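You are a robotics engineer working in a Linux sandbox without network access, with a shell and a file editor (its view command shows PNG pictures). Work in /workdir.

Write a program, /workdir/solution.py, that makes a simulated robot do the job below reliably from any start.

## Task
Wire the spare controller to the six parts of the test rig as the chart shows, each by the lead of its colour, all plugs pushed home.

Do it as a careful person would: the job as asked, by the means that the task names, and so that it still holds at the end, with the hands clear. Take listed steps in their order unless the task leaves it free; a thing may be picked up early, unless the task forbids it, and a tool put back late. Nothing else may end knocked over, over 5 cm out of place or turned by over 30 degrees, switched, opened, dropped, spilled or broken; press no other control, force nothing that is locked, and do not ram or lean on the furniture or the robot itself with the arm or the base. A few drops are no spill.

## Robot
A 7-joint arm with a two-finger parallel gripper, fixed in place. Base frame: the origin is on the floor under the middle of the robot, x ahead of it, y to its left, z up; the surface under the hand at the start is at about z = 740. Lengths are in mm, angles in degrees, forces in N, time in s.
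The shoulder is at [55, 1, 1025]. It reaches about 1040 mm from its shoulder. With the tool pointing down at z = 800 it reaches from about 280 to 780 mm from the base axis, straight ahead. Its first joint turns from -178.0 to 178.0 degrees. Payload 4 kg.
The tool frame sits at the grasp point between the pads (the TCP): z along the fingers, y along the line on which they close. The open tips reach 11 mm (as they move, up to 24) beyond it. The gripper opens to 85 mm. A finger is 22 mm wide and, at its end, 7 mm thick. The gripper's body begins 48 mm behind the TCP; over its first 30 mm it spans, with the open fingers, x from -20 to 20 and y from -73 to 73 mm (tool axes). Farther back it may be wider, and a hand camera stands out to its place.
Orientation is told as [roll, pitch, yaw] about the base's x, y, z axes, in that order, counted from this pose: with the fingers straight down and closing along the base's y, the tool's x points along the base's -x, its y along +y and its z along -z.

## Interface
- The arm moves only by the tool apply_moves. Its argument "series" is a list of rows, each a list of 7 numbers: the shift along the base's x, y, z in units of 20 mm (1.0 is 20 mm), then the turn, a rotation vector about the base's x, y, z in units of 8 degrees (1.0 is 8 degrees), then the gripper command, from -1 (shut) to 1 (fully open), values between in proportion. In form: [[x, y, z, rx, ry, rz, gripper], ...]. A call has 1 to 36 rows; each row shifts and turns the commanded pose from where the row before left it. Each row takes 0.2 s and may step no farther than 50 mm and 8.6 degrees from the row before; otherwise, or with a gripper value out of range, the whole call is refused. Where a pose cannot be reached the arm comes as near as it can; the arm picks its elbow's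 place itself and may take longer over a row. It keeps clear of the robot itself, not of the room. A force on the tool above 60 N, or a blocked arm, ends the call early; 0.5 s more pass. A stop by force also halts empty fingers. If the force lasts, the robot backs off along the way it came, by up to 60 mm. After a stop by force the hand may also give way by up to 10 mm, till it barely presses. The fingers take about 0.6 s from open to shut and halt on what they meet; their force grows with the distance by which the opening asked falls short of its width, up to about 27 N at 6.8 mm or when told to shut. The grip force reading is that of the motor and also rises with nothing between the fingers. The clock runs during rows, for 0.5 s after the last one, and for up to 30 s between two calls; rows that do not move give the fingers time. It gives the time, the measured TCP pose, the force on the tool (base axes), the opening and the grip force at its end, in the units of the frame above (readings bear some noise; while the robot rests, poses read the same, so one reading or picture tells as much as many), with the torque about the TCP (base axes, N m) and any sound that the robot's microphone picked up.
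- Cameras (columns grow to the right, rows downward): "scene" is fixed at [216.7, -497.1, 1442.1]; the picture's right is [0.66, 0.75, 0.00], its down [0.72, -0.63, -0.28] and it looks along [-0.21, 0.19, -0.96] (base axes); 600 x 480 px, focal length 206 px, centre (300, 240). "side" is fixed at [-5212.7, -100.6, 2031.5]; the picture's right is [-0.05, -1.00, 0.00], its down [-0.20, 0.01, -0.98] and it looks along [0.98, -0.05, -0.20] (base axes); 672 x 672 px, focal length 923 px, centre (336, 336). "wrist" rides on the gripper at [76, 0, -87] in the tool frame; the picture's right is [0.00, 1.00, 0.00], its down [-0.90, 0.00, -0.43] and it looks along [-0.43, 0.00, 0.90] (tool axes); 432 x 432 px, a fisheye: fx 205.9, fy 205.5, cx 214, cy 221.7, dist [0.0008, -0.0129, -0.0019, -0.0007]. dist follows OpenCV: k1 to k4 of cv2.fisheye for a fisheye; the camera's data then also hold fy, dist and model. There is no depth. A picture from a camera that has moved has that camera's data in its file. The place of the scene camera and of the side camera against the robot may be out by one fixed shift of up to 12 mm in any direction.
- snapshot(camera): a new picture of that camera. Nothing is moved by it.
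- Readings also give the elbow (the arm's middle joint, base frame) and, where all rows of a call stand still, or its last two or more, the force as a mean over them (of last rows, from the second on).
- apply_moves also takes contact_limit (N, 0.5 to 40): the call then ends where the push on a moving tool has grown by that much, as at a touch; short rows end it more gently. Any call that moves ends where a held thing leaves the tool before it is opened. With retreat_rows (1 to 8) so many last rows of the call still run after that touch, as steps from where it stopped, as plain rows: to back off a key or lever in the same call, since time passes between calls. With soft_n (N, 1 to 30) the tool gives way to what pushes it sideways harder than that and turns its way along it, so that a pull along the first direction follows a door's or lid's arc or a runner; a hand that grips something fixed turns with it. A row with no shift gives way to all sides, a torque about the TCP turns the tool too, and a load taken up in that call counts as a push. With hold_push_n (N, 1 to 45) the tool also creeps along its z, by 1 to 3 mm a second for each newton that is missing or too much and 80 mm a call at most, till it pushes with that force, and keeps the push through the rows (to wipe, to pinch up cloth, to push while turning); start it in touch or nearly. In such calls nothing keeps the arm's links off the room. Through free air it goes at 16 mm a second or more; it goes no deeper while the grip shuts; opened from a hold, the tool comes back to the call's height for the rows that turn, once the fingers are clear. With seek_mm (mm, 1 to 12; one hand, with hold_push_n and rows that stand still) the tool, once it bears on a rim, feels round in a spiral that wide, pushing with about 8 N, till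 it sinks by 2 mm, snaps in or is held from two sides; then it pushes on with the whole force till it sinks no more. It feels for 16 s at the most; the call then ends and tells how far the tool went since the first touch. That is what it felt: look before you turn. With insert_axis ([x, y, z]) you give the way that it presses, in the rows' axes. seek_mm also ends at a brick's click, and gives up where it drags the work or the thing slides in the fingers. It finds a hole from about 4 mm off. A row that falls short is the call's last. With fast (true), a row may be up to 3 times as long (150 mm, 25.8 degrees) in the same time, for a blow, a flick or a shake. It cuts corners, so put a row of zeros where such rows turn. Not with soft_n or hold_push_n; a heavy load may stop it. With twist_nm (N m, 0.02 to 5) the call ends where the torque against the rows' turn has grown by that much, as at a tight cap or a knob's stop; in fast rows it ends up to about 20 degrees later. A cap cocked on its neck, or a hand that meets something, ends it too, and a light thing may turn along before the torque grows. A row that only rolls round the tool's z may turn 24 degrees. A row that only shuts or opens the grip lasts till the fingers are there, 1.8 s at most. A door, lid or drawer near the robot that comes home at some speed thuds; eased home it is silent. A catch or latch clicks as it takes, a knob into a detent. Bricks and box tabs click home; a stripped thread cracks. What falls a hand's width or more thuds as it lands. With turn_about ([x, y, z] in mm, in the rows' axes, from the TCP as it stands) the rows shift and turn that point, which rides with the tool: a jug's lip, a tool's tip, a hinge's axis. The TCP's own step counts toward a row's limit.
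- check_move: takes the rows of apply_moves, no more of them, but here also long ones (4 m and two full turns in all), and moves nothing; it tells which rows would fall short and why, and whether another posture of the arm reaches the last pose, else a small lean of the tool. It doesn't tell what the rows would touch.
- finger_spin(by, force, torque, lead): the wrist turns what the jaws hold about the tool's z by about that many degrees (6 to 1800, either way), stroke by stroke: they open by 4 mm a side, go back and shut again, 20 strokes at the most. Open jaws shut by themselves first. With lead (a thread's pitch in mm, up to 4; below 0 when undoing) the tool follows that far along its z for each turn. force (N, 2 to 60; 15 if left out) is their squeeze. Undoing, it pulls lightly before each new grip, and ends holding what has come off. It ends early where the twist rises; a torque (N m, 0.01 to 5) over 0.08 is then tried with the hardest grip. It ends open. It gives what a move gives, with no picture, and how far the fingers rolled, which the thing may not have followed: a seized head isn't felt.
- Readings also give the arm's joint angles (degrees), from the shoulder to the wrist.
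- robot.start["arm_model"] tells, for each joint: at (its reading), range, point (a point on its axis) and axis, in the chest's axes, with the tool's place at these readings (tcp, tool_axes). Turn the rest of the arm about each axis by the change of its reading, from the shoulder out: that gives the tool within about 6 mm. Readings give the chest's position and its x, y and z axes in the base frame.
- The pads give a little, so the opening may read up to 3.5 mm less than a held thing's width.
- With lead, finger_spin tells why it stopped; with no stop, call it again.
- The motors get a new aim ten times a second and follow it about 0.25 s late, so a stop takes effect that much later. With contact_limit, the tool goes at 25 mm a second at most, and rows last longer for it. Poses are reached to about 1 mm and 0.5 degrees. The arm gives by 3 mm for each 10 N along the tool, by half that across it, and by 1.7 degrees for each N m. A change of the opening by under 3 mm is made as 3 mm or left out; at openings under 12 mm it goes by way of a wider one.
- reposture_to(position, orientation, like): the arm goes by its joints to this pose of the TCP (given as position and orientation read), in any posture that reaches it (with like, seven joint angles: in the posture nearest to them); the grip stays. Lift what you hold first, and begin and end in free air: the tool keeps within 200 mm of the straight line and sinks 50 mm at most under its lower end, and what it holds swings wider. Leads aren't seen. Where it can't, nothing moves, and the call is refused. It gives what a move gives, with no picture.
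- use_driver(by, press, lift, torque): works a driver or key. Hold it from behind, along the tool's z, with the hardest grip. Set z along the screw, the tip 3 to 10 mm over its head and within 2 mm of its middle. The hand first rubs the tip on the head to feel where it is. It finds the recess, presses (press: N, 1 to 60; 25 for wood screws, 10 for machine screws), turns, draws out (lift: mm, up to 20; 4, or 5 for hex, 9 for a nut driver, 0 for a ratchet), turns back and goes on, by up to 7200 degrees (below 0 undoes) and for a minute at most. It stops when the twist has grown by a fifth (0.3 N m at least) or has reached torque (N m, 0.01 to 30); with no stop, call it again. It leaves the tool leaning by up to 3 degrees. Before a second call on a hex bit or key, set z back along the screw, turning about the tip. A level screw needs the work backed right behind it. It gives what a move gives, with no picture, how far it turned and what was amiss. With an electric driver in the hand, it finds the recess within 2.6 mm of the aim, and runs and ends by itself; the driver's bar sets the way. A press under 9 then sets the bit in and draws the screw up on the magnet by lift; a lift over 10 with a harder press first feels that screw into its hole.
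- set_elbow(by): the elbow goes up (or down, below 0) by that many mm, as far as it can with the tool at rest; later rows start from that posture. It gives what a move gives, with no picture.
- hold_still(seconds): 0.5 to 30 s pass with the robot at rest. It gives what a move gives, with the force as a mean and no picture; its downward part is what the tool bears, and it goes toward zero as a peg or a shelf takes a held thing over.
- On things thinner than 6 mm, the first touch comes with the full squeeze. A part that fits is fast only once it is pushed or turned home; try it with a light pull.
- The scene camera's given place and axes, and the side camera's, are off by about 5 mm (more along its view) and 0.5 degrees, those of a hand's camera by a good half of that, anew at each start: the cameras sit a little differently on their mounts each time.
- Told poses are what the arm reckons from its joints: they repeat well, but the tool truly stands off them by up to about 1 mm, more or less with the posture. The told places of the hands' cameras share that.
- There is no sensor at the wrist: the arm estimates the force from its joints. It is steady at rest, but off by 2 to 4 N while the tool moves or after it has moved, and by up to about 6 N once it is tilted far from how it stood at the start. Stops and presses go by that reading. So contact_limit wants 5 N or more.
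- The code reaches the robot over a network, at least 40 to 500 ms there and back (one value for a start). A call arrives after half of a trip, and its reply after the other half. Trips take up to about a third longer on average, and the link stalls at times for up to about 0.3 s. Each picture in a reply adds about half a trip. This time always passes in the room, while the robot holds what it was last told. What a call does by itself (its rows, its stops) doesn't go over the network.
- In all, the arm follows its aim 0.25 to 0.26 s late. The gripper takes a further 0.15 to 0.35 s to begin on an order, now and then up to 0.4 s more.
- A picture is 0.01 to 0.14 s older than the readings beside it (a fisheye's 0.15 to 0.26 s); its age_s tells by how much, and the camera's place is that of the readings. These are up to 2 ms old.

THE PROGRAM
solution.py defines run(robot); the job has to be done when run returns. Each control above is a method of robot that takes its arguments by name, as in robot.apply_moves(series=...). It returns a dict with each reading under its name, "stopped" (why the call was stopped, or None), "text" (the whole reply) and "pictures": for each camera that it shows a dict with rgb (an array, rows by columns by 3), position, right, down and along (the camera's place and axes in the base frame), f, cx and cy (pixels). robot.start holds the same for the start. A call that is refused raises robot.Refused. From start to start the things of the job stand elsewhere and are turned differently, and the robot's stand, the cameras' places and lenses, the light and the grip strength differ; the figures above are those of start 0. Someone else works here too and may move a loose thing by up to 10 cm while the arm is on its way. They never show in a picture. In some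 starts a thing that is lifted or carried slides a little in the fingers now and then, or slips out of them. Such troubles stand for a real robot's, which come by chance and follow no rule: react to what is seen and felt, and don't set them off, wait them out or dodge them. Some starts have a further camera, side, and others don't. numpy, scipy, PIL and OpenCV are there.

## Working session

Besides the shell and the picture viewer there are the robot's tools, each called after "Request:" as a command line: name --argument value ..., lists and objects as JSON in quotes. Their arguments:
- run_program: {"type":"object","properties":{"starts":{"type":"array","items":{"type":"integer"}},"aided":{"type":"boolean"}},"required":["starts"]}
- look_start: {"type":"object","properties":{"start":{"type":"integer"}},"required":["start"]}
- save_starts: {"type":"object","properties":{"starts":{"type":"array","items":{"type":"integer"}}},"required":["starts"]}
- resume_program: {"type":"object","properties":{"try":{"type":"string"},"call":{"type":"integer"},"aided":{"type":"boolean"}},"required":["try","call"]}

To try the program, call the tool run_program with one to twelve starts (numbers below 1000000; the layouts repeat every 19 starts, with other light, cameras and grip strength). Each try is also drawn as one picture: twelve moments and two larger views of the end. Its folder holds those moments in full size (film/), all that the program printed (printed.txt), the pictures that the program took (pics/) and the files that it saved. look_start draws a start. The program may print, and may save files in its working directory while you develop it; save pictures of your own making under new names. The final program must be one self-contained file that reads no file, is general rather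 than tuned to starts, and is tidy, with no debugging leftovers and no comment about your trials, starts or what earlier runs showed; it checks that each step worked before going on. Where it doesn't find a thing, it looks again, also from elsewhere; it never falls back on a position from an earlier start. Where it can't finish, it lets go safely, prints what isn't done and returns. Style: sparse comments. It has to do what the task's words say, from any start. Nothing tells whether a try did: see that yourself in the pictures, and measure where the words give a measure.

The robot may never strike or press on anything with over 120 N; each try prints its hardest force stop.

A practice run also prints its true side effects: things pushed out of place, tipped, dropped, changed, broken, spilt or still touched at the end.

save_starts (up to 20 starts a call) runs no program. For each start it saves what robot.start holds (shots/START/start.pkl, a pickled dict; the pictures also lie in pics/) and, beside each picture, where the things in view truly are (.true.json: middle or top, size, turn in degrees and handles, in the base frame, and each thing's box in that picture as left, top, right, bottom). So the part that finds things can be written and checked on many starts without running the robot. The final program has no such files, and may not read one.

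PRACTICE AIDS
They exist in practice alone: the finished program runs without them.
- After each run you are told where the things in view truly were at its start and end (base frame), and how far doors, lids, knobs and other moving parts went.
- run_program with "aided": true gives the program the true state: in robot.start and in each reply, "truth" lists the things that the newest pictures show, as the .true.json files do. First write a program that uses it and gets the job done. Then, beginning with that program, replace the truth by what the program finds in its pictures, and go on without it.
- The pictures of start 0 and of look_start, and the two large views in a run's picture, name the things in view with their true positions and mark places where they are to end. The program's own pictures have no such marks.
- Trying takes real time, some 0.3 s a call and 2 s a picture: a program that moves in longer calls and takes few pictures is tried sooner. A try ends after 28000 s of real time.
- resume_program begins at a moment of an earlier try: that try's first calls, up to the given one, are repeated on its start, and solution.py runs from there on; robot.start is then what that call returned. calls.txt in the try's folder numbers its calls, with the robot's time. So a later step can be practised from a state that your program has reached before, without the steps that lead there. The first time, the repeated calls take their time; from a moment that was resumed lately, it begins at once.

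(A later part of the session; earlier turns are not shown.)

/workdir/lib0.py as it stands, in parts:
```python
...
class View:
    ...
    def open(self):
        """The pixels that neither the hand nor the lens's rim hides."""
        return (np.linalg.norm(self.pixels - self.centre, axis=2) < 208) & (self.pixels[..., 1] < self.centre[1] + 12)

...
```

```bash
cd /workdir && cat src/30_rig.py src/40_leads.py; cat build.sh res.py sm.py sub.py; ls runs
```

```text
def guess_frame(view, shoulder):
    """A rough frame in the middle of the leads, which lie along the rig on the robot's side of it."""
    span = np.arange(-900, 900, 3.0)
    points = grid(shoulder[0] + span, shoulder[1] + span, 3)
    rgb = view.sample(points)
    lit = rgb.min(axis=2) > 45
    hue, chroma = hue_and_chroma(rgb / np.median(rgb[lit], axis=0))
    near = np.linalg.norm(points[..., :2] - shoulder[:2], axis=2) < 900
    cords = []
    for colour in ("red", "yellow", "green", "blue"):
        mask = (near & (chroma > 0.22) & (np.abs(wrap(hue - HUES[colour])) < (10 if HUES[colour] < 90 else 25))).astype(np.uint8)
        labels, count = ndimage.label(cv2.dilate(mask, disc(7)))
        for label, box in enumerate(ndimage.find_objects(labels), 1):
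            piece = points[box][(labels[box] == label) & (mask[box] > 0)][:, :2]
            if len(piece) > 40:
                spread, directions = np.linalg.eigh(np.cov(piece.T))
                length = np.sqrt(12 * spread[1])
                if length > 150 and len(piece) * 9 / length < 20:
                    cords.append((length, piece.mean(axis=0), directions[:, 1]))
    if sum(length for length, _, _ in cords) < 500:
        return None
    along = np.linalg.eigh(sum(length * np.outer(way, way) for length, _, way in cords))[1][:, 1]
    middle = np.average([at for _, at, _ in cords], axis=0, weights=[length for length, _, _ in cords])
    across = np.array([along[1], -along[0]])
    return (*middle, bearing(across if across @ (middle - shoulder[:2]) > 0 else -across))


def find_hole(view, name, reach, rim=12.0):
    """The pixel of a socket's hole, searched within reach of where the rig's frame has it; or None."""
    scale = 0.33
    span = np.arange(-round((reach + rim) / scale), round((reach + rim) / scale) + 1) * scale
    across, up = np.meshgrid(span, span)
    points = np.dstack([0 * across, SOCKETS[name] + across, SOCKET_Z + up])
    if view.at[0] > -25 or np.linalg.norm(view.project(points[0, 0]) - view.centre) > 205:
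        return None
    patch = view.sample(points).mean(axis=2)
    edge = round(reach / scale)
    radius = np.hypot(across, up)[edge:-edge, edge:-edge]
    pattern = (radius > 2.8) & ((radius < 9.5) | (not name.startswith("port")))
    blur = np.linalg.norm(view.at - points[0, 0]) / 280 / scale
    match = cv2.matchTemplate(patch, cv2.GaussianBlur(pattern.astype(np.float32), (0, 0), blur), cv2.TM_CCOEFF_NORMED)
    row, column = np.unravel_index(match.argmax(), match.shape)
    if match.max() < 0.78 or min(row, column) == 0 or max(row, column) == 2 * edge:
        return None

    def peak(a, b, c):
        return 0.5 * (a - c) / (a - 2 * b + c)

    return view.project([0.0, SOCKETS[name] + (column - edge + peak(*match[row, column - 1:column + 2])) * scale,
                         SOCKET_Z + (row - edge + peak(*match[row - 1:row + 2, column])) * scale])


def port_rows(view):
    """Places (x, y, yaw) where the picture looks like the controller's row of six ringed ports, best first."""
    scale = 2.0
    xs, ys = view.at[0] + np.arange(60, 620, scale), view.at[1] + np.arange(-500, 500, scale)
    stamp = grid(np.arange(-12, 13, scale), np.arange(-132, 133, scale), 0)
    radius = np.min([np.hypot(stamp[..., 0], stamp[..., 1] - y) for y in SOCKETS.values()], axis=0)
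    pattern = cv2.GaussianBlur(((radius > 3) & (radius < 10)).astype(np.float32), (0, 0), 0.8)
    found = []
    for yaw in np.arange(-14, 14.1, 1.0):
        points = (grid(xs, ys, SOCKET_Z) - view.at) @ turn(yaw).T + view.at
        match = cv2.matchTemplate(view.sample(points).mean(axis=2), pattern, cv2.TM_CCOEFF_NORMED)
        for row, column in np.argwhere((match > 0.45) & (match == ndimage.maximum_filter(match, 7))):
            found.append((match[row, column], *points[row + len(stamp) // 2, column + stamp.shape[1] // 2, :2], yaw))
    return [place[1:] for place in sorted(found, reverse=True)[:25]]


def fit_rig(pictures, frame, mount, reach):
    """Refine the rig's frame and the camera's mount on the holes seen. Also gives how many agree in each picture."""
    seen = [{name: find_hole(View(picture, frame, mount), name, reach) for name in SOCKETS} for picture in pictures]
    seen = [{name: pixel for name, pixel in holes.items() if pixel is not None} for holes in seen]
    count = sum(map(len, seen))
    if count < 4:
        return frame, mount, [0] * len(pictures)

    def misses(values):
        rig, out = frame.moved(*values[:3]), [values[3:6] / [3.5, 3.5, 5], values[6:9] / 0.4, values[9:] / 0.4]
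        for picture, holes, sway in zip(pictures, seen, values[9:].reshape(-1, 3)):
            if holes:
                places = np.array([[0, SOCKETS[name], SOCKET_Z] for name in holes]) + sway
                out.append((View(picture, rig, values[3:9]).project(places) - list(holes.values())).ravel() / 0.25)
        return np.concatenate(out)

    values = np.r_[np.zeros(3), mount, np.zeros(3 * len(pictures))]
    for leeway in (12.0, 2.5):
        fit = least_squares(misses, values, loss="soft_l1", f_scale=leeway, x_scale="jac")
        values = fit.x
    agrees = np.abs(fit.fun[-2 * count:]).reshape(-1, 2).max(axis=1) < 4
    ends = np.cumsum([len(holes) for holes in seen])
    return frame.moved(*values[:3]), values[3:9], [int(part.sum()) for part in np.split(agrees, ends[:-1])]


def face(arm, x, y, yaw):
    """Take the working posture somewhere in front of the robot, facing along a frame."""
    arm.use_frame(Frame(x, y, yaw))
    x, y, _ = arm.shoulder
    for lift in (0, 40, 40):
        arm.shift([0, 0, lift])
        for out, side, height, tilt in product((330, 400), (200, 100, 0), (210, 260), (5.0, 20.0)):
            if arm.take_posture(Pose(np.array([x + out, y - np.copysign(side, y), height]), 0.0, tilt, 0.0)):
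                return
        arm.raise_elbow(150)
    raise Stuck("the arm found no way into its working posture")


def approach_bench(arm):
    """Find the leads, from the start picture or by looking round, and bring the hand over them."""
    guess = guess_frame(View(arm.robot.start["pictures"]["wrist"], Frame(), arm.mount), arm.kin.shoulder)
    for azimuth in (0, -50, 50, -100):
        if guess is None:
            face(arm, *arm.kin.shoulder[:2], azimuth)
            guess = guess_frame(View(arm.look().picture, Frame(), arm.mount), arm.kin.shoulder)
    if guess is None:
        raise Stuck("no leads were found")
    face(arm, *guess)


def locate_rig(arm):
    """Find the row of sockets, and calibrate the camera's mount on it."""
    approach_bench(arm)
    first = arm.pose
    for ahead, aside, height in ((0, 0, 230), (40, 120, 200), (40, -120, 200), (90, 0, 200), (0, 250, 220), (0, -250, 220)):
        pose = Pose(np.array([first.at[0] + ahead, first.at[1] + aside, height]), 0.0, 28.0, 0.0)
        if not arm.reaches(*line(arm.pose, pose)):
            continue
        arm.move(pose)
        view = arm.look()
        fits = (fit_rig([view.picture], arm.frame.moved(*place), arm.mount, 6.0) for place in port_rows(view)[:8])
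        frame, _, counts = max(fits, key=lambda fit: fit[2], default=(None, None, [0]))
        if counts[0] >= 7:
            break
    else:
        raise Stuck("the rig was not found")
    arm.use_frame(frame)
    pictures = [view.picture]
    for swing in (70, 45, 25):
        for x, y, z, yaw, tilt in ((-85, 0, 105, 0, 25), (-105, 90, 135, -swing, 10), (-105, -90, 135, swing, 10)):
            pose = Pose(np.array([x, y, z], float), yaw, tilt, 0.0)
            if arm.reaches(*line(arm.pose, pose)):
                arm.move(pose)
                pictures.append(arm.look().picture)
        for reach in (18.0, 7.0, 4.0):
            frame, arm.mount, counts = fit_rig(pictures, frame, arm.mount, reach)
        if sum(count >= 4 for count in counts) >= 4:
            log("rig", frame.origin.round(1), round(frame.yaw, 2), "mount", arm.mount.round(2), counts, "shoulder", arm.shoulder.round())
            return arm.use_frame(frame)
    raise Stuck("the rig's sockets could not be measured")


class Plug(namedtuple("Plug", "colour at yaw pitch")):
    """A plug's pose; at is the middle of its body."""

    def point(self, ahead, left=0.0, up=0.0):
        return self.at + np.stack(np.broadcast_arrays(ahead, left, up), axis=-1) @ turn(self.yaw, self.pitch).T

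    def outside(self, view, pixels):
        """How far, in pixels, each pixel lies outside the plug's silhouette. Of a white plug only the lit top stands out."""
        distances = []
        for solid in PLUG_SOLIDS:
            ahead, left, up = solid.T
            corners = view.project(self.point(ahead, left, np.maximum(up, 0.4 * up.max()) if self.colour == "white" else up))
            hull = corners[cv2.convexHull(np.float32(corners), returnPoints=False)[:, 0]]
            normals = (np.roll(hull, -1, axis=0) - hull)[:, ::-1] * [1, -1]
            normals /= np.linalg.norm(normals, axis=1, keepdims=True) + 1e-9
            distances.append((pixels @ normals.T - (hull * normals).sum(axis=1)).max(axis=-1))
        return np.min(distances, axis=0)


def fit_plug(views, plug, raised=False):
    """Fit a plug to its colour in the views, lying flat or not. Also gives the misfit: 0 is perfect, 1 is no plug."""
    def posed(values):
        return Plug(plug.colour, plug.at + [*values[:2], values[4] * raised], plug.yaw + values[2], plug.pitch + values[5] * raised)

    def evidence(view, around):
        u, v = np.round(view.project(around.at)).astype(int)
        box = np.s_[max(v - 70, 0):max(v + 70, 0), max(u - 70, 0):max(u + 70, 0)]
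        pixels, scale = view.pixels[box], view.focal[0] / np.linalg.norm(view.at - around.at)
        if not pixels.size:
            return np.zeros((0, 2)), np.zeros(0)
        usable = view.bench[box] & (cv2.dilate(np.float32(view.others(plug.colour)[box]), disc(3)) < 0.5)
        usable &= around.outside(view, pixels) < 7 * scale
        usable &= (view.on_plane(pixels, 2, around.at[2]) - around.at) @ heading(around.yaw) > -BODY / 2 - RELIEF
        return pixels[usable], view.tints[plug.colour][box][usable]

    def misses(values, softness):
        drawn = [expit((values[3] - posed(values).outside(view, pixels)) / softness) - tint
                 for view, (pixels, tint) in zip(views, seen)]
        return np.concatenate([*drawn, values[3:] * [1.5, 0.2, 0.1]])

    values = np.zeros(6)
    for softness in (1.5, 0.7, 0.5):
        seen = [evidence(view, posed(values)) for view in views]
        if min(len(tint) for _, tint in seen) < 60:
            return plug, 1.0
        values = least_squares(misses, values, args=(softness,), x_scale=[1, 1, 4, 0.5, 1, 4], max_nfev=12, ftol=3e-3).x
    found = posed(values)
    inside = sum((found.outside(view, pixels) < 0).sum() for view, (pixels, _) in zip(views, seen))
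    whole = sum(BODY * THICK * (view.focal[0] / np.linalg.norm(view.at - found.at)) ** 2 for view in views)
    if inside < 0.6 * whole or values[3] < -1.0:
        return found, 1.0
    return found, min(1.0, expit(20 * np.abs(misses(values, 0.5)[:-3]) - 10).sum() / inside)


def trace(points, start, end=None):
    """The cord through the points from start, to end or as far as it leads, every 4 mm and across any gaps."""
    points = np.vstack([start[:2], points] + ([] if end is None else [end[:2]]))
    gaps = np.linalg.norm(points[:, None] - points, axis=2) + 1e-3
    cost, before = dijkstra(gaps * np.maximum(gaps / 7, 1) ** 0.75, indices=0, return_predecessors=True)
    path = [cost.argmax() if end is None else len(points) - 1]
    while path[-1]:
        path.append(before[path[-1]])
    track = points[path[::-1]]
    along = np.r_[0, np.cumsum(np.linalg.norm(np.diff(track, axis=0), axis=1))]
    even = np.arange(0, along[-1] + 1e-6, 4.0)
    track = np.column_stack([np.interp(even, along, track[:, 0]), np.interp(even, along, track[:, 1]), np.full(len(even), CORD_Z)])
    return ndimage.gaussian_filter1d(track, 1.0, axis=0, mode="nearest")


class Bench:
    """A map of the leads on the bench, in cells of a millimetre, put together from several views."""

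    def __init__(self, views):
        self.views = views
        self.cells = grid(np.arange(BENCH_EDGE, 0), np.arange(-BENCH_END, BENCH_END), 4)
        nearness = np.array([(view.sample(self.cells, view.bench) > 0.99) / np.linalg.norm(self.cells - view.at, axis=2)
                             for view in views])
        self.source, self.seen = nearness.argmax(axis=0), nearness.max(axis=0) > 0
        self.tints = {colour: np.choose(self.source, [view.sample(self.cells, view.tints[colour]) for view in views]) * self.seen
                      for colour in CHART}
        self.masks = {}
        for colour, tint in self.tints.items():
            labels = ndimage.label(cv2.dilate(np.uint8(tint > 0.4), disc(3)))[0] * (tint > 0.4)
            self.masks[colour] = (np.bincount(labels.ravel()) > 60)[labels] & (labels > 0)
        self.count = np.sum(list(self.masks.values()), axis=0, dtype=np.uint8)

    def _index(self, points):
        index = np.round(np.asarray(points)[..., :2] - self.cells[0, 0, :2]).astype(np.int32)
        return np.clip(index, 0, np.array(self.count.shape, np.int32) - 1)

    def value(self, image, points):
        index = self._index(points)
        return image[index[..., 0], index[..., 1]]

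    def hull(self, points):
        return cv2.fillConvexPoly(np.zeros_like(self.count), cv2.convexHull(self._index(points)[:, ::-1].copy()), 1)

    def others(self, colour):
        return self.count > self.masks[colour]

    def crossings(self, track, colours):
        """How often leads of the given colours lie on top of a cord."""
        points = ndimage.zoom(track, (4, 1), order=1)
        covered = np.zeros(len(points), bool)
        for colour in colours:
            covered |= self.value(self.masks[colour], points) & (self.value(self.tints[colour], points) > 0.55)
        return int((covered[1:] & ~covered[:-1]).sum())

    def plugs(self, colour, most):
        """The loose plugs of a colour that can be made out, the surest first."""
        mask = self.masks[colour]
        thick = cv2.GaussianBlur(np.float32(mask), (0, 0), 4.5)
        peaks = np.argwhere((thick > 0.62) & (thick == cv2.dilate(thick, np.ones((25, 25), np.uint8))))
        points, found = self.cells[mask], []
        for peak in sorted(map(tuple, peaks), key=lambda peak: -thick[peak])[:5]:
            near = points[np.linalg.norm(points - self.cells[peak], axis=1) < 20]
            yaw = bearing(np.linalg.eigh(np.cov(near[:, :2].T))[1][:, 1])
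            at = np.array([*self.cells[peak][:2], THICK / 2])
            found += [fit_plug([self.views[self.source[peak]]], Plug(colour, at, yaw + flip, 0.0)) for flip in (0, 180)]
        plugs = []
        for plug, misfit in sorted(found, key=lambda fit: fit[1]):
            if misfit < MISFIT and all(np.linalg.norm(plug.at - other.at) > 20 for other in plugs):
                plugs.append(plug._replace(yaw=wrap(plug.yaw)))
        return plugs[:most]

    def cord_points(self, colour):
        points = self.cells[self.masks[colour]][:, :2]
        _, group, count = np.unique(points // 5, axis=0, return_inverse=True, return_counts=True)
        return np.column_stack([np.bincount(group.ravel(), column, len(count)) / count for column in points.T])


cd /workdir; cat src/[0-9]*.py > solution.py; python3 -c "import ast;ast.parse(open('solution.py').read())"
import sys,pickle,re,os,json,glob
sys.path.insert(0,'/workdir')
from lib0 import *
import lib0
np.set_printoptions(precision=1,suppress=True,linewidth=200)
def resumed(robot,run,yaw=0.0):
    d='/workdir/runs/'+run; n=int(run.split('start')[1])%19
    t=open(d+('/log.txt' if os.path.exists(d+'/log.txt') else '/printed.txt')).read()
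    m=re.search(r'rig \[(.*?)\] (\S+) mount \[(.*?)\]',t)
    o=np.array(m[1].split(),float)
    s=pickle.load(open(f'/workdir/shots/{n}/start.pkl','rb'))
    robot.start.setdefault('arm_model',s['arm_model'])
    for k in s:
        robot.start.setdefault(k,s[k])
    arm=Arm(robot); arm.use_frame(Frame(o[0],o[1],float(m[2]))); arm.mount=np.array(m[3].split(),float)
    arm.pose=arm.pose._replace(yaw=yaw+wrap(arm.pose.yaw-yaw))
    return arm
"""sm.py rundir [from] [to]: one line per step"""
import sys,re,os
d=sys.argv[1]
p=d+'/log.txt' if os.path.exists(d+'/log.txt') else d+'/printed.txt'
t=open(p).read()
steps=re.split(r'\nT ',t)
print(steps[0].strip()[:200])
lo=float(sys.argv[2]) if len(sys.argv)>2 else 0; hi=float(sys.argv[3]) if len(sys.argv)>3 else 1e9
chk=[]
k=-1
for s in steps[1:]:
    L=[l.strip() for l in s.strip().split('\n')]
    tm=float(L[0].split()[0])
    if ' check ' not in L[0]: k+=1
    if not lo<=tm<=hi: continue
    if ' check ' in L[0] and 'TROUBLE' not in s:
        m=re.search(r'press (\S+) \[.*?\] (\[.*\])',s); chk.append(L[0].split(' check ')[1].replace(' ','')[:5]+':'+m[1]+(m[2] if m[2]!='[]' else '')); continue
    if chk: print('  checks',' '.join(chk)); chk=[]
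    out=[]
    for l in L:
        l=re.sub(r"[',]",'',l); l=re.sub(r'\s+',' ',l); l=re.sub(r'(-?\d+)\.(?=[ \]])',r'\1',l)
        if l.startswith('nose') or l.startswith('no ') or l.startswith('drag at') or l.startswith('['): continue
        if l.startswith('pinch'): l=' '.join(l.split()[:2])
        if l.startswith('close'): l='close '+re.sub(r'close \[\w+ ','',l)
        if l.startswith('push'): l=re.sub(r' \[[-\d. ]+\] ',' ',l)
        if l.startswith('detour'): l='detour'
        if l.startswith('drag plan'):
            m=re.match(r'drag plan (\S+) \[ ?(.*?)\] \[\[.*?\] (\S+) \S+ (\S+)\] \[\[ ?(.*?)\] (\S+)',l)
            if m: l=f'drag {m[1]} at({m[2]}) roll{m[4]} to({m[5]}) yaw {m[3]}>{m[6]}'
        l=l.replace(' hidden []','')
        out.append(l)
    print(f'#{k}',' | '.join(out))
if chk: print('  checks',' '.join(chk))
def sub(path, old, new):
    path='/workdir/src/'+path
    s=open(path).read(); assert s.count(old)==1,(path,old,s.count(old)); open(path,'w').write(s.replace(old,new))
002_start4
003_start4
004_start4
005_start4
006_start4
007_start4
008_start4
009_start4
010_start0
010_start1
010_start2
010_start3
010_start4
010_start5
011_start12
011_start2
011_start4
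011_start8
011_start9
012_start0
012_start1
012_start2
012_start3
012_start4
012_start5
012_start6
012_start7
012_start8
012_start9
013_start10
013_start11
013_start12
013_start13
013_start14
013_start15
013_start16
013_start17
013_start18
014_start10
014_start11
014_start3
015_start19
015_start20
015_start21
015_start22
015_start23
015_start24
015_start25
015_start26
016_start23
017_start23
018_start23
019_start23
020_start11
021_start20
021_start21
021_start24
021_start27
021_start28
021_start29
021_start30
021_start31
021_start32
021_start33
021_start34
021_start35
022_start23
023_start23
```

```bash
cd /workdir && cat solution.py | tail -60
```

```text
import sys
sys.path.insert(0,'/workdir')
from res import *
def run(robot):
    k=int(open('/workdir/cnt.txt').read()); open('/workdir/cnt.txt','w').write(str(k+1))
    arm=resumed(robot,'015_start23'); arm.width=0.0
    arm.look()
    nose=np.array([-13.8,0,27.]); pin=14
    def st(tag):
        print(tag,arm.reading['time_s'],(arm.pose.at+axes(arm.pose)@nose)+[0,187,-45],round(arm.pose.tilt,1),arm.force,arm.sounds,(arm.reading['stopped'] or '')[:40],[t['centre'] for t in arm.reading.get('truth',[]) if t['name']=='green plug' and t['centre'][2]>760])
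    d=[-6,6,-10,10][k]
    tipv=nose+axes(arm.pose).T@[pin,0,0]
    def at(x,tilt,yaw=0): return pose_with(tipv,[x,-187,45],yaw,tilt)
    arm.move(at(-5,15+d)); arm.look(); st('d %d'%d)
    arm.shift([36,0,0],step=2,contact_limit=22); st('push')
    if arm.heard('snap'): return
    arm.look()
    tip=arm.pose.at+axes(arm.pose)@tipv; p0=arm.pose
    for dt in (4,8,4,0,-4,-8,-4,0):
        poses=line(arm.pose,pose_with(tipv,arm.pose.at+axes(arm.pose)@tipv,0,15+d+dt))
        arm.run(poses+[poses[-1]]*(10 if dt==4 and len(arm.sounds)==0 else 3),hold_push_n=22,insert_axis=arm.frame.axes[:,0].tolist()); st('rock %d'%dt)
        if arm.heard('snap'): return
```

```bash
cd /workdir && python3 sm.py runs/021_start21 | cut -c1-330
```

```text
rig [580.1 191.5 740. ] 0.32 mount [-0.6 -1.2  6.6 -0.  -0.1  0. ] [12, 10, 7, 8] shoulder [-517. -189.  285.]
#0 46.4 white meat probe [white [-158.4 -436.4 6 ] -98.8 0.0] True | close [-158.7 -435.5 7.2] -99.6 2.6] 0.07 | way False 0 | pinch 12.1 | hole meat probe 0.0 [-0 0.4 -0.4] | push [-1.4 1.3 -0.9] [snap]
#1 95.0 white port 6 [white [-32.9 101.3 6 ] 77.1 0.0] False | drag 285 at(-113.4 -170.1 2 81 4 ) roll0.0 to(-197.8 -306 29.3) yaw 81.0>74.7 | pinch 4.3
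#2 137.1 white port 6 [white [-54.3 -63.7 6 ] 56.3 0.0] True | close [-55.3 -63.4 7.7] 58.0 6.3] 0.04 | way False 2368 | way True 1456 | TROUBLE there is no room for the fingers None [snap]
#3 163.4 white port 6 [white [-55 -62.9 6 ] 57.1 0.0] False | drag 103 at(-99 -130.1 2 59.8 4 ) roll0.0 to(-143 -263 29.3) yaw 59.8>72.1 | pinch 3.7
#4 199.4 white port 6 [white [-103.9 -179.9 6 ] 36.1 0.0] True | close [-102.9 -179.9 6.4] 35.8 3.8] 0.07 | way False 0 | pinch 12.1 | hole port 6 0.0 [-0 0.3 0.1] | push [ 0.3 3.1 -2.1] [snap]
#5 246.7 orange port 3 [orange [ -77.3 -261.6 6 ] -93.3 0.0] False fenced | drag 123 at(-73.2 -101.6 2 -94.4 4 ) roll0.0 to(-132 131.1 29.3) yaw -94.4>-82.8 | pinch 3.7
#6 281.5 orange port 3 [orange [-104.4 -26.3 6 ] -80.6 0.0] True hidden [orange] | close [-105 -25.7 6.4] -80.8 1.8] 0.0 | way False 0 | pinch 12.1 | hole port 3 0.0 [-0 0.1 0.6] | push [ 0.4 0.5 -1.4] [snap]
#7 327.3 orange igniter None False hidden [orange] | drag 114 at(-62.6 365.8 2 68.2 4 ) roll-8.0 to(-147.6 57.3 29.3) yaw 68.2>81.8 | pinch 3.1
#8 367.8 orange igniter [orange [-111.1 166.5 6 ] 57.7 0.0] True | close [-110.2 167.4 6.8] 57.2 0.5] 0.0 | way False 8 | pinch 12.1 | hole igniter 0.0 [-0 -0.2 1.2] | push [-1 0 -1.3] [snap]
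#9 411.6 red port 2 [red [-220 -184.7 6 ] -100.1 0.0] True | close [-219.7 -183.8 6.6] -100.0 0.6] 0.0 | way False 440 | way True 80 | pinch 12.1 | hole port 2 0.0 [-0 -0 0.8] | push [ 0.2 1.2 -4 ] [snap]
#10 458.1 red battery [red [-104.3 434.7 6 ] 78.0 0.0] True | close [-103.8 434.6 7 ] 77.8 1.1] 0.0 | way False 0 | pinch 12.1 | hole battery 0.0 [-0 -0.3 2.2] | push [ 1.9 1.2 -2.5] [] | seek [[-20.6 366.3 78 ] 1.0 12.0 -2.2] None [] | carry failed the plug would not go in None 12.4 [[-38.4 359.1 82.6] 0.2 12.8 -2.9] | TROUBLE 
#11 525.7 red battery [red [-101.9 435.8 6 ] 72.6 0.0] True | close [-101.8 435.9 6.9] 72.3 1.2] 0.0 | way False 0 | pinch 12.1 | hole battery 0.0 [-0 -0.1 2.4] | push [-2.6 0.1 -0.7] [snap]
#12 572.0 blue port 1 [blue [-130.4 -139.7 6 ] -86.9 0.0] True | close [-131.1 -138.5 7.3] -86.8 0.5] 0.03 | way False 2840 | way True 1864 | TROUBLE there is no room for the fingers None [snap]
#13 602.6 blue fan [blue [-163.8 409.7 6 ] 101.9 0.0] True | close [-163.7 410.4 7.1] 102.4 1.0] 0.0 | way False 0 | pinch 12.1 | hole fan 0.0 [-0 -0.1 1.6] | push [ 0.2 0.2 -1.9] [snap]
#14 648.1 blue port 1 [blue [-134.4 -148.3 6 ] -87.6 0.0] False fenced | drag 100 at(-132.5 -52.8 2 -94.9 4 ) roll0.0 to(-214.7 34.7 29.3) yaw -94.9>-63.6 | pinch 3.7
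#15 678.3 blue port 1 [blue [-184.4 -58.3 6 ] -69.6 0.0] True | close [-185.1 -57.8 6.4] -70.1 0.4] 0.0 | way False 608 | way True 184 | pinch 12.1 | hole port 1 0.0 [-0 -0.3 0.8] | push [ 2.2 1.8 -1.4] [snap]
#16 721.5 green port 5 [green [-158.2 256.3 6 ] -132.6 0.0] False fenced | rake [-60.5 95.1 2 ] [[-58.7 95.1 24.7] 0.0 40.0 0.0] | down [-0.7 0.3 1.2] [-0.8 1.7 4.4] | raked [-58.2 -0.3 0.9] [3.4 3.5 3.9]
#17 749.3 green port 5 [green [-158 256.7 6 ] -134.2 0.0] False fenced | rake [-33.2 49.6 2 ] [[-31.5 49.6 24.7] 0.0 40.0 0.0] | down [-0.7 -0.1 3.4] [1 0.1 2.5] | raked [-60.6 1.3 3.3] [ 2.3 0.5 -1.6]
#18 774.6 green pit sensor [green [-83.7 -17 6 ] -77.5 0.0] True | close [-84.8 -16.6 10.3] -69.8 -14.1] 0.02 | way False 0 | pinch 13.9 | hole pit sensor 0.0 [-0 -0 0.2] | push [ 1 3.2 -2 ] [] | seek [[ -21 -187 69.3] -0.6 6.0 -1.7] stopped in row 4: it sank and bears again or is held from two sides; the commanded pose is now t
#19 841.1 green pit sensor [green [-71.3 -19.8 6 ] -11.3 0.0] True | close [-71.8 -19 8.1] -11.2 -4.4] 0.0 | way False 0 | pinch 12.1 | hole pit sensor 0.0 [-0 0.1 0.2] | push [-2.2 2.6 -0.9] [] | seek [[ -21.6 -187.2 67.8] -0.3 11.5 -0.1] stopped in row 4: it sank and bears again or is held from two sides; the commanded pose is
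#20 885.9 green port 5 [green [-161 292 6] 110.6 0.0] False fenced | drag 158 at(-133.4 33.3 2 93.8 4 ) roll0.0 to(-110.9 -245.8 29.3) yaw 93.8>93.8 | pinch 2.5
#21 929.0 green port 5 [green [-155.8 37.6 6 ] 85.5 0.0] True | close [-156 37.7 8 ] 84.3 -3.8] 0.0 | way False 0 | pinch 12.1 | hole port 5 0.0 [-0 0.1 0.2] | push [-0.9 0.8 -0.1] [] | seek [[-26 -66.1 69 ] -0.2 8.0 -1.3] stopped in row 4: it sank and bears again or is held from two sides; the commanded pose is now the measured
#22 991.5 green port 5 [green [-154.9 40.7 6 ] 81.6 0.0] True | close [-154.3 41 7.9] 81.3 -3.1] 0.0 | way False 0 | pinch 12.1 | hole port 5 0.0 [-0 0.2 0.1] | push [-0.4 2.1 0.1] [] | seek [[-23.7 -66 68.8] -0.5 7.8 -1.4] stopped in row 4: it sank and bears again or is held from two sides; the commanded pose is now the measure
#23 1062.2 green port 5 [green [-152.8 43 6 ] 76.9 0.0] True | close [-152.6 42.9 8 ] 76.1 -3.3] 0.0 | way False 0 | pinch 12.1 | hole port 5 0.0 [-0 0.2 0.3] | push [-1.1 0.2 -0.5] [] | seek [[-23.1 -66.5 68.2] -0.8 6.2 -0.2] stopped in row 4: it sank and bears again or is held from two sides; the commanded pose is now the meas
#24 1130.0 green port 5 [green [-150.1 44 6 ] 73.9 0.0] True | close [-150.5 44.3 7.9] 72.8 -3.2] 0.0 | way False 0 | pinch 12.1 | hole port 5 0.0 [-0 0.1 0.2] | push [ 0.6 1.5 -2.4] [] | seek [[-21 -66 68.4] -0.8 5.8 -0.9] stopped in row 4: it sank and bears again or is held from two sides; the commanded pose is now the measure
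#25 1197.0 green port 5 [green [-149.7 44.5 6 ] 71.4 0.0] True | close [-149.4 44.7 7.7] 70.7 -3.5] 0.0 | way False 0 | pinch 12.1 | hole port 5 0.0 [-0 0.1 0.2] | push [-1.2 2.2 -3.9] [] | seek [[-25.5 -66.4 66.9] -0.8 11.2 0.3] None [] | carry failed the plug would not go in None 12.1 [[-52.7 -68.9 65.7] -0.8 11.2 0.3] | TROUB
#26 1262.3 green port 5 [green [-148.6 46.8 6 ] 69.4 0.0] True | close [-148.5 46.9 7.6] 68.7 -3.1] 0.0 | way False 0 | pinch 12.1 | hole port 5 0.0 [-0 0.2 0.3] | push [-1.3 0.4 -2.8] [] | seek [[-23 -65.8 69.1] -0.7 6.1 -1.9] stopped in row 4: it sank and bears again or is held from two sides; the commanded pose is now the mea
#27 1328.0 green port 5 [green [-148.9 47.7 6 ] 69.3 0.0] True | close [-149.1 48.1 7.5] 68.3 -3.2] 0.0 | way False 0 | pinch 12.1 | hole port 5 0.0 [-0 0.1 0.1] | push [-1.5 2.1 -1.4] [] | seek [[-24.1 -65.6 69.1] -1.3 6.2 -1.6] stopped in row 4: it sank and bears again or is held from two sides; the commanded pose is now the m
#28 1392.2 green port 5 [green [-149.8 47.8 6 ] 67.6 0.0] True | close [-149.3 48.1 7.8] 66.8 -3.8] 0.0 | way False 0 | pinch 12.1 | hole port 5 0.0 [-0 0 -0] | push [-3.8 1.3 -1.6] [] | seek [[-23.1 -66.5 69.1] -0.8 5.9 -0.4] stopped in row 4: it sank and bears again or is held from two sides; the commanded pose is now the meas
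#29 1454.4 green port 5 [green [-149.9 49.6 6 ] 66.6 0.0] True | close [-149.6 49.6 7.7] 66.3 -3.3] 0.0 | way False 0 | pinch 12.1 | hole port 5 0.0 [-0 0.1 0.1] | push [-2.5 -0.5 3.3] [] | seek [[-26.8 -66.7 68 ] -0.4 12.2 0.1] stopped in row 4: it sank and bears again or is held from two sides; the commanded pose is now the me
#30 1510.2 green port 5 [green [-149.5 51.5 6 ] 66.0 0.0] True | close [-149.8 51.5 8.1] 64.9 -4.2] 0.0 | way False 0 | pinch 12.1 | hole port 5 0.0 [-0 0.3 0.1] | push [-1 0.9 -2.7] [snap]
#31 1550.2 yellow port 4 [yellow [-257.8 133.8 6 ] 81.8 0.0] True | close [-256.6 134.7 6 ] 81.2 1.2] 0.0 | way False 0 | pinch 12.1 | hole port 4 0.0 [-0 -0.2 0.4] | push [-0.7 2 -3.3] [snap]
#32 1599.1 yellow auger [yellow [-271.3 -445.1 6 ] -91.2 0.0] True | close [-271.9 -443.9 6.7] -90.6 1.2] 0.0 | way False 0 | pinch 12.1 | carry failed the arm stopped short stopped in row 5: the held thing left the tool; the commanded pose is now the measured one 0.0 [[-246.1 -392.1 91.5] -75.1 15.1 -0.2] | TROUBLE the arm stop
#33 1633.6 yellow auger [yellow [-265.7 -428.6 6 ] -86.0 0.0] True | close [-265.9 -428.4 6.6] -85.1 0.7] 0.01 | way False 0 | pinch 12.1 | hole auger 0.0 [-0 0 -0.2] | push [-3.7 2.4 -1.5] [snap]
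  checks meatp:1.02 pitse:1.02 port6:1.54 port5:1.49 port4:5.43 port3:0.67 port2:3.11 port1:1.36 ignit:7.08 fan:-0.12 batte:0.77
```

```bash
cd /workdir && python3 - <<'E'
import re,glob
for d in sorted(glob.glob('runs/021_*')):
    t=open(d+'/log.txt').read()
    for s in re.split(r'\nT ',t)[1:]:
        m=re.search(r'push (\[.*?\]) (\[.*?\]) (\[.*\])',s)
        if m and 'snap' not in m[3]:
            g=re.search(r'pinch (\S+) (\S+)',s); c=re.search(r'close .*?(\[[-\d. ]+\]).*?, (\S+), (\S+)\]',s)
            sk=re.search(r'seek (.*)',s)
            print(d[-2:],s.split()[1],s.split('\n')[0].split()[2:4],'grip',g[1],g[2],'pitch',c[3],m[1],m[2],'OK' if 'TROUBLE' not in s else '--',(sk[1][:50] if sk else ''))
E
```

```text
20 blue ['fan', "['blue',"] grip 12.0 40.5 pitch 2.0 [-5.6  0.2 -0.7] [-3.8 -0.9  1.2] -- ['[-20.1 273.   73.6]', -0.2, 14.8, -2.7] stopped 
21 red ['battery', "['red',"] grip 12.1 28.4 pitch 1.1 [-4.3 -0.5 -2.9] [ 1.9  1.2 -2.5] -- ['[-20.6 366.3  78. ]', 1.0, 12.0, -2.2] None []
21 green ['pit', 'sensor'] grip 13.9 28.5 pitch -14.1 [-5.1 -0.5 -1.7] [ 1.   3.2 -2. ] -- ['[ -21.  -187.    69.3]', -0.6, 6.0, -1.7] stoppe
21 green ['pit', 'sensor'] grip 12.1 28.9 pitch -4.4 [-15.4  -1.4   0.3] [-2.2  2.6 -0.9] OK ['[ -21.6 -187.2   67.8]', -0.3, 11.5, -0.1] stopp
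21 green ['port', '5'] grip 12.1 28.9 pitch -3.8 [-13.3  -0.5   0.8] [-0.9  0.8 -0.1] -- ['[-26.  -66.1  69. ]', -0.2, 8.0, -1.3] stopped i
21 green ['port', '5'] grip 12.1 29.0 pitch -3.1 [-7.5 -0.8  0.4] [-0.4  2.1  0.1] -- ['[-23.7 -66.   68.8]', -0.5, 7.8, -1.4] stopped i
21 green ['port', '5'] grip 12.1 28.8 pitch -3.3 [-7.9 -0.6  0.3] [-1.1  0.2 -0.5] -- ['[-23.1 -66.5  68.2]', -0.8, 6.2, -0.2] stopped i
21 green ['port', '5'] grip 12.1 28.8 pitch -3.2 [-5.8 -0.8 -0. ] [ 0.6  1.5 -2.4] -- ['[-21.  -66.   68.4]', -0.8, 5.8, -0.9] stopped i
21 green ['port', '5'] grip 12.1 28.5 pitch -3.5 [-8.  -0.8  0.2] [-1.2  2.2 -3.9] -- ['[-25.5 -66.4  66.9]', -0.8, 11.2, 0.3] None []
21 green ['port', '5'] grip 12.1 28.2 pitch -3.1 [-7.8 -0.8  0.2] [-1.3  0.4 -2.8] -- ['[-23.  -65.8  69.1]', -0.7, 6.1, -1.9] stopped i
21 green ['port', '5'] grip 12.1 28.7 pitch -3.2 [-7.7 -0.7  0.3] [-1.5  2.1 -1.4] -- ['[-24.1 -65.6  69.1]', -1.3, 6.2, -1.6] stopped i
21 green ['port', '5'] grip 12.1 28.9 pitch -3.8 [-7.7 -1.1  0.5] [-3.8  1.3 -1.6] -- ['[-23.1 -66.5  69.1]', -0.8, 5.9, -0.4] stopped i
21 green ['port', '5'] grip 12.1 28.8 pitch -3.3 [-13.5  -0.8   0.3] [-2.5 -0.5  3.3] -- ['[-26.8 -66.7  68. ]', -0.4, 12.2, 0.1] stopped i
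28 red ['battery', "['red',"] grip 11.9 24.8 pitch 1.4 [-7.1 -1.3 -1. ] [-2.4 -1.3 -1.4] OK ['[-17.1 354.8  66.8]', 1.7, 5.9, 24.8] stopped in
29 white ['port', '6'] grip 11.9 25.7 pitch 1.8 [-6.4 -0.8 -2.5] [ 1.2 -1.  -1.4] -- ['[ -26.5 -112.3   69.5]', 0.1, 14.5, 2.2] None []
30 white ['meat', 'probe'] grip 12.5 27.4 pitch 4.9 [ 2.2 -0.5 -2.9] [ 1.8  0.6 -3.6] -- ['[ -13.3 -367.6   68.4]', 0.1, 8.7, 1.6] stopped 
31 blue ['fan', "['blue',"] grip 12.8 24.1 pitch 0.3 [-5.4  0.3 -1.5] [-5.6  1.2 -0.2] OK ['[-21.1 276.7  68.2]', 2.3, 11.4, -2.0] stopped i
31 green ['port', '5'] grip 12.0 24.3 pitch 1.2 [-13.6  -0.4   0.6] [-2.7  2.3 -0.2] OK ['[-19.7 -66.   67. ]', -0.3, 10.2, -0.7] stopped 
31 white ['meat', 'probe'] grip 12.0 23.9 pitch 2.0 [ 1.  -1.2 -1.8] [-3.4  0.8  1. ] OK ['[ -11.  -367.6   69.5]', -0.5, -0.9, 0.5] stoppe
31 red ['battery', "['red',"] grip 12.0 23.5 pitch 1.2 [-7.4 -1.1  0.2] [-1.9 -0.   1.4] -- ['[-26.  359.8  65. ]', 0.5, 13.1, 18.4] None []
33 white ['port', '6'] grip 12.2 40.4 pitch -0.9 [-14.4  -1.6   0.2] [-0.2  0.5  2.6] -- ['[ -24.6 -110.3   69. ]', 0.2, 7.8, -1.0] stopped
33 white ['port', '6'] grip 12.2 40.3 pitch -1.1 [-6.6 -1.6  0. ] [ 1.6  0.  -2.7] -- ['[ -24.3 -109.9   67.3]', -0.6, 9.1, -1.3] stoppe
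33 white ['port', '6'] grip 12.2 41.4 pitch -0.8 [-5.8 -1.4 -0. ] [-0.9  0.7  0.9] -- ['[ -25.2 -111.5   65.6]', 0.2, 14.6, 1.5] None []
35 green ['pit', 'sensor'] grip 12.1 38.4 pitch 0.9 [-7.7 -0.3 -1.4] [-2.5 -0.6 -2.4] -- ['[ -22.6 -186.8   69.1]', -0.3, 6.3, -0.9] stoppe
```

```bash
cd /workdir && cat runs/022_start23/printed.txt runs/023_start23/printed.txt | cut -c1-200
```

```text
d -6 308.8 [-19.7   0.    0.8] 9.0 [-0.9 -2.2 -3.4] []  [[549.0, 3.0, 787.0]]
push 312.6 [-7.9  1.  -0. ] 9.0 [ 0.7  1.1 -3.5] [] stopped in row 13: the force on the tool [[561.0, 3.0, 787.0]]
rock 4 316.1 [-0.7  0.7 -1.1] 13.0 [-22.7  -0.7   3.5] ['snap']  [[568.0, 3.0, 785.0]]
d 6 308.9 [-19.4  -0.5  -1.7] 20.9 [-0.3 -1.3 -2.9] []  [[549.0, 3.0, 783.0]]
push 312.8 [-7.9  0.9 -2.7] 20.1 [ 0.3 -0.6 -3.6] [] stopped in row 14: the force on the tool [[561.0, 3.0, 782.0]]
rock 4 316.2 [-7.2  0.6 -2.3] 25.0 [-21.3  -0.4   7. ] []  [[561.0, 3.0, 782.0]]
rock 8 317.6 [-6.6  0.7 -2.1] 29.0 [-22.8   0.   10.4] []  [[561.0, 3.0, 781.0]]
rock 4 320.5 [-6.   0.6 -3.1] 25.0 [-20.6  -1.5   7. ] []  [[561.0, 3.0, 782.0]]
rock 0 321.9 [-5.8  0.6 -2.9] 21.0 [-22.7  -1.7   7. ] []  [[561.0, 3.0, 783.0]]
rock -4 323.3 [-3.3  0.4 -2.6] 17.0 [-19.4  -2.7   1.8] []  [[564.0, 3.0, 784.0]]
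rock -8 324.7 [ 0.3  0.7 -2.2] 13.0 [-22.9  -2.6   5. ] ['snap']  [[568.0, 3.0, 786.0]]
```

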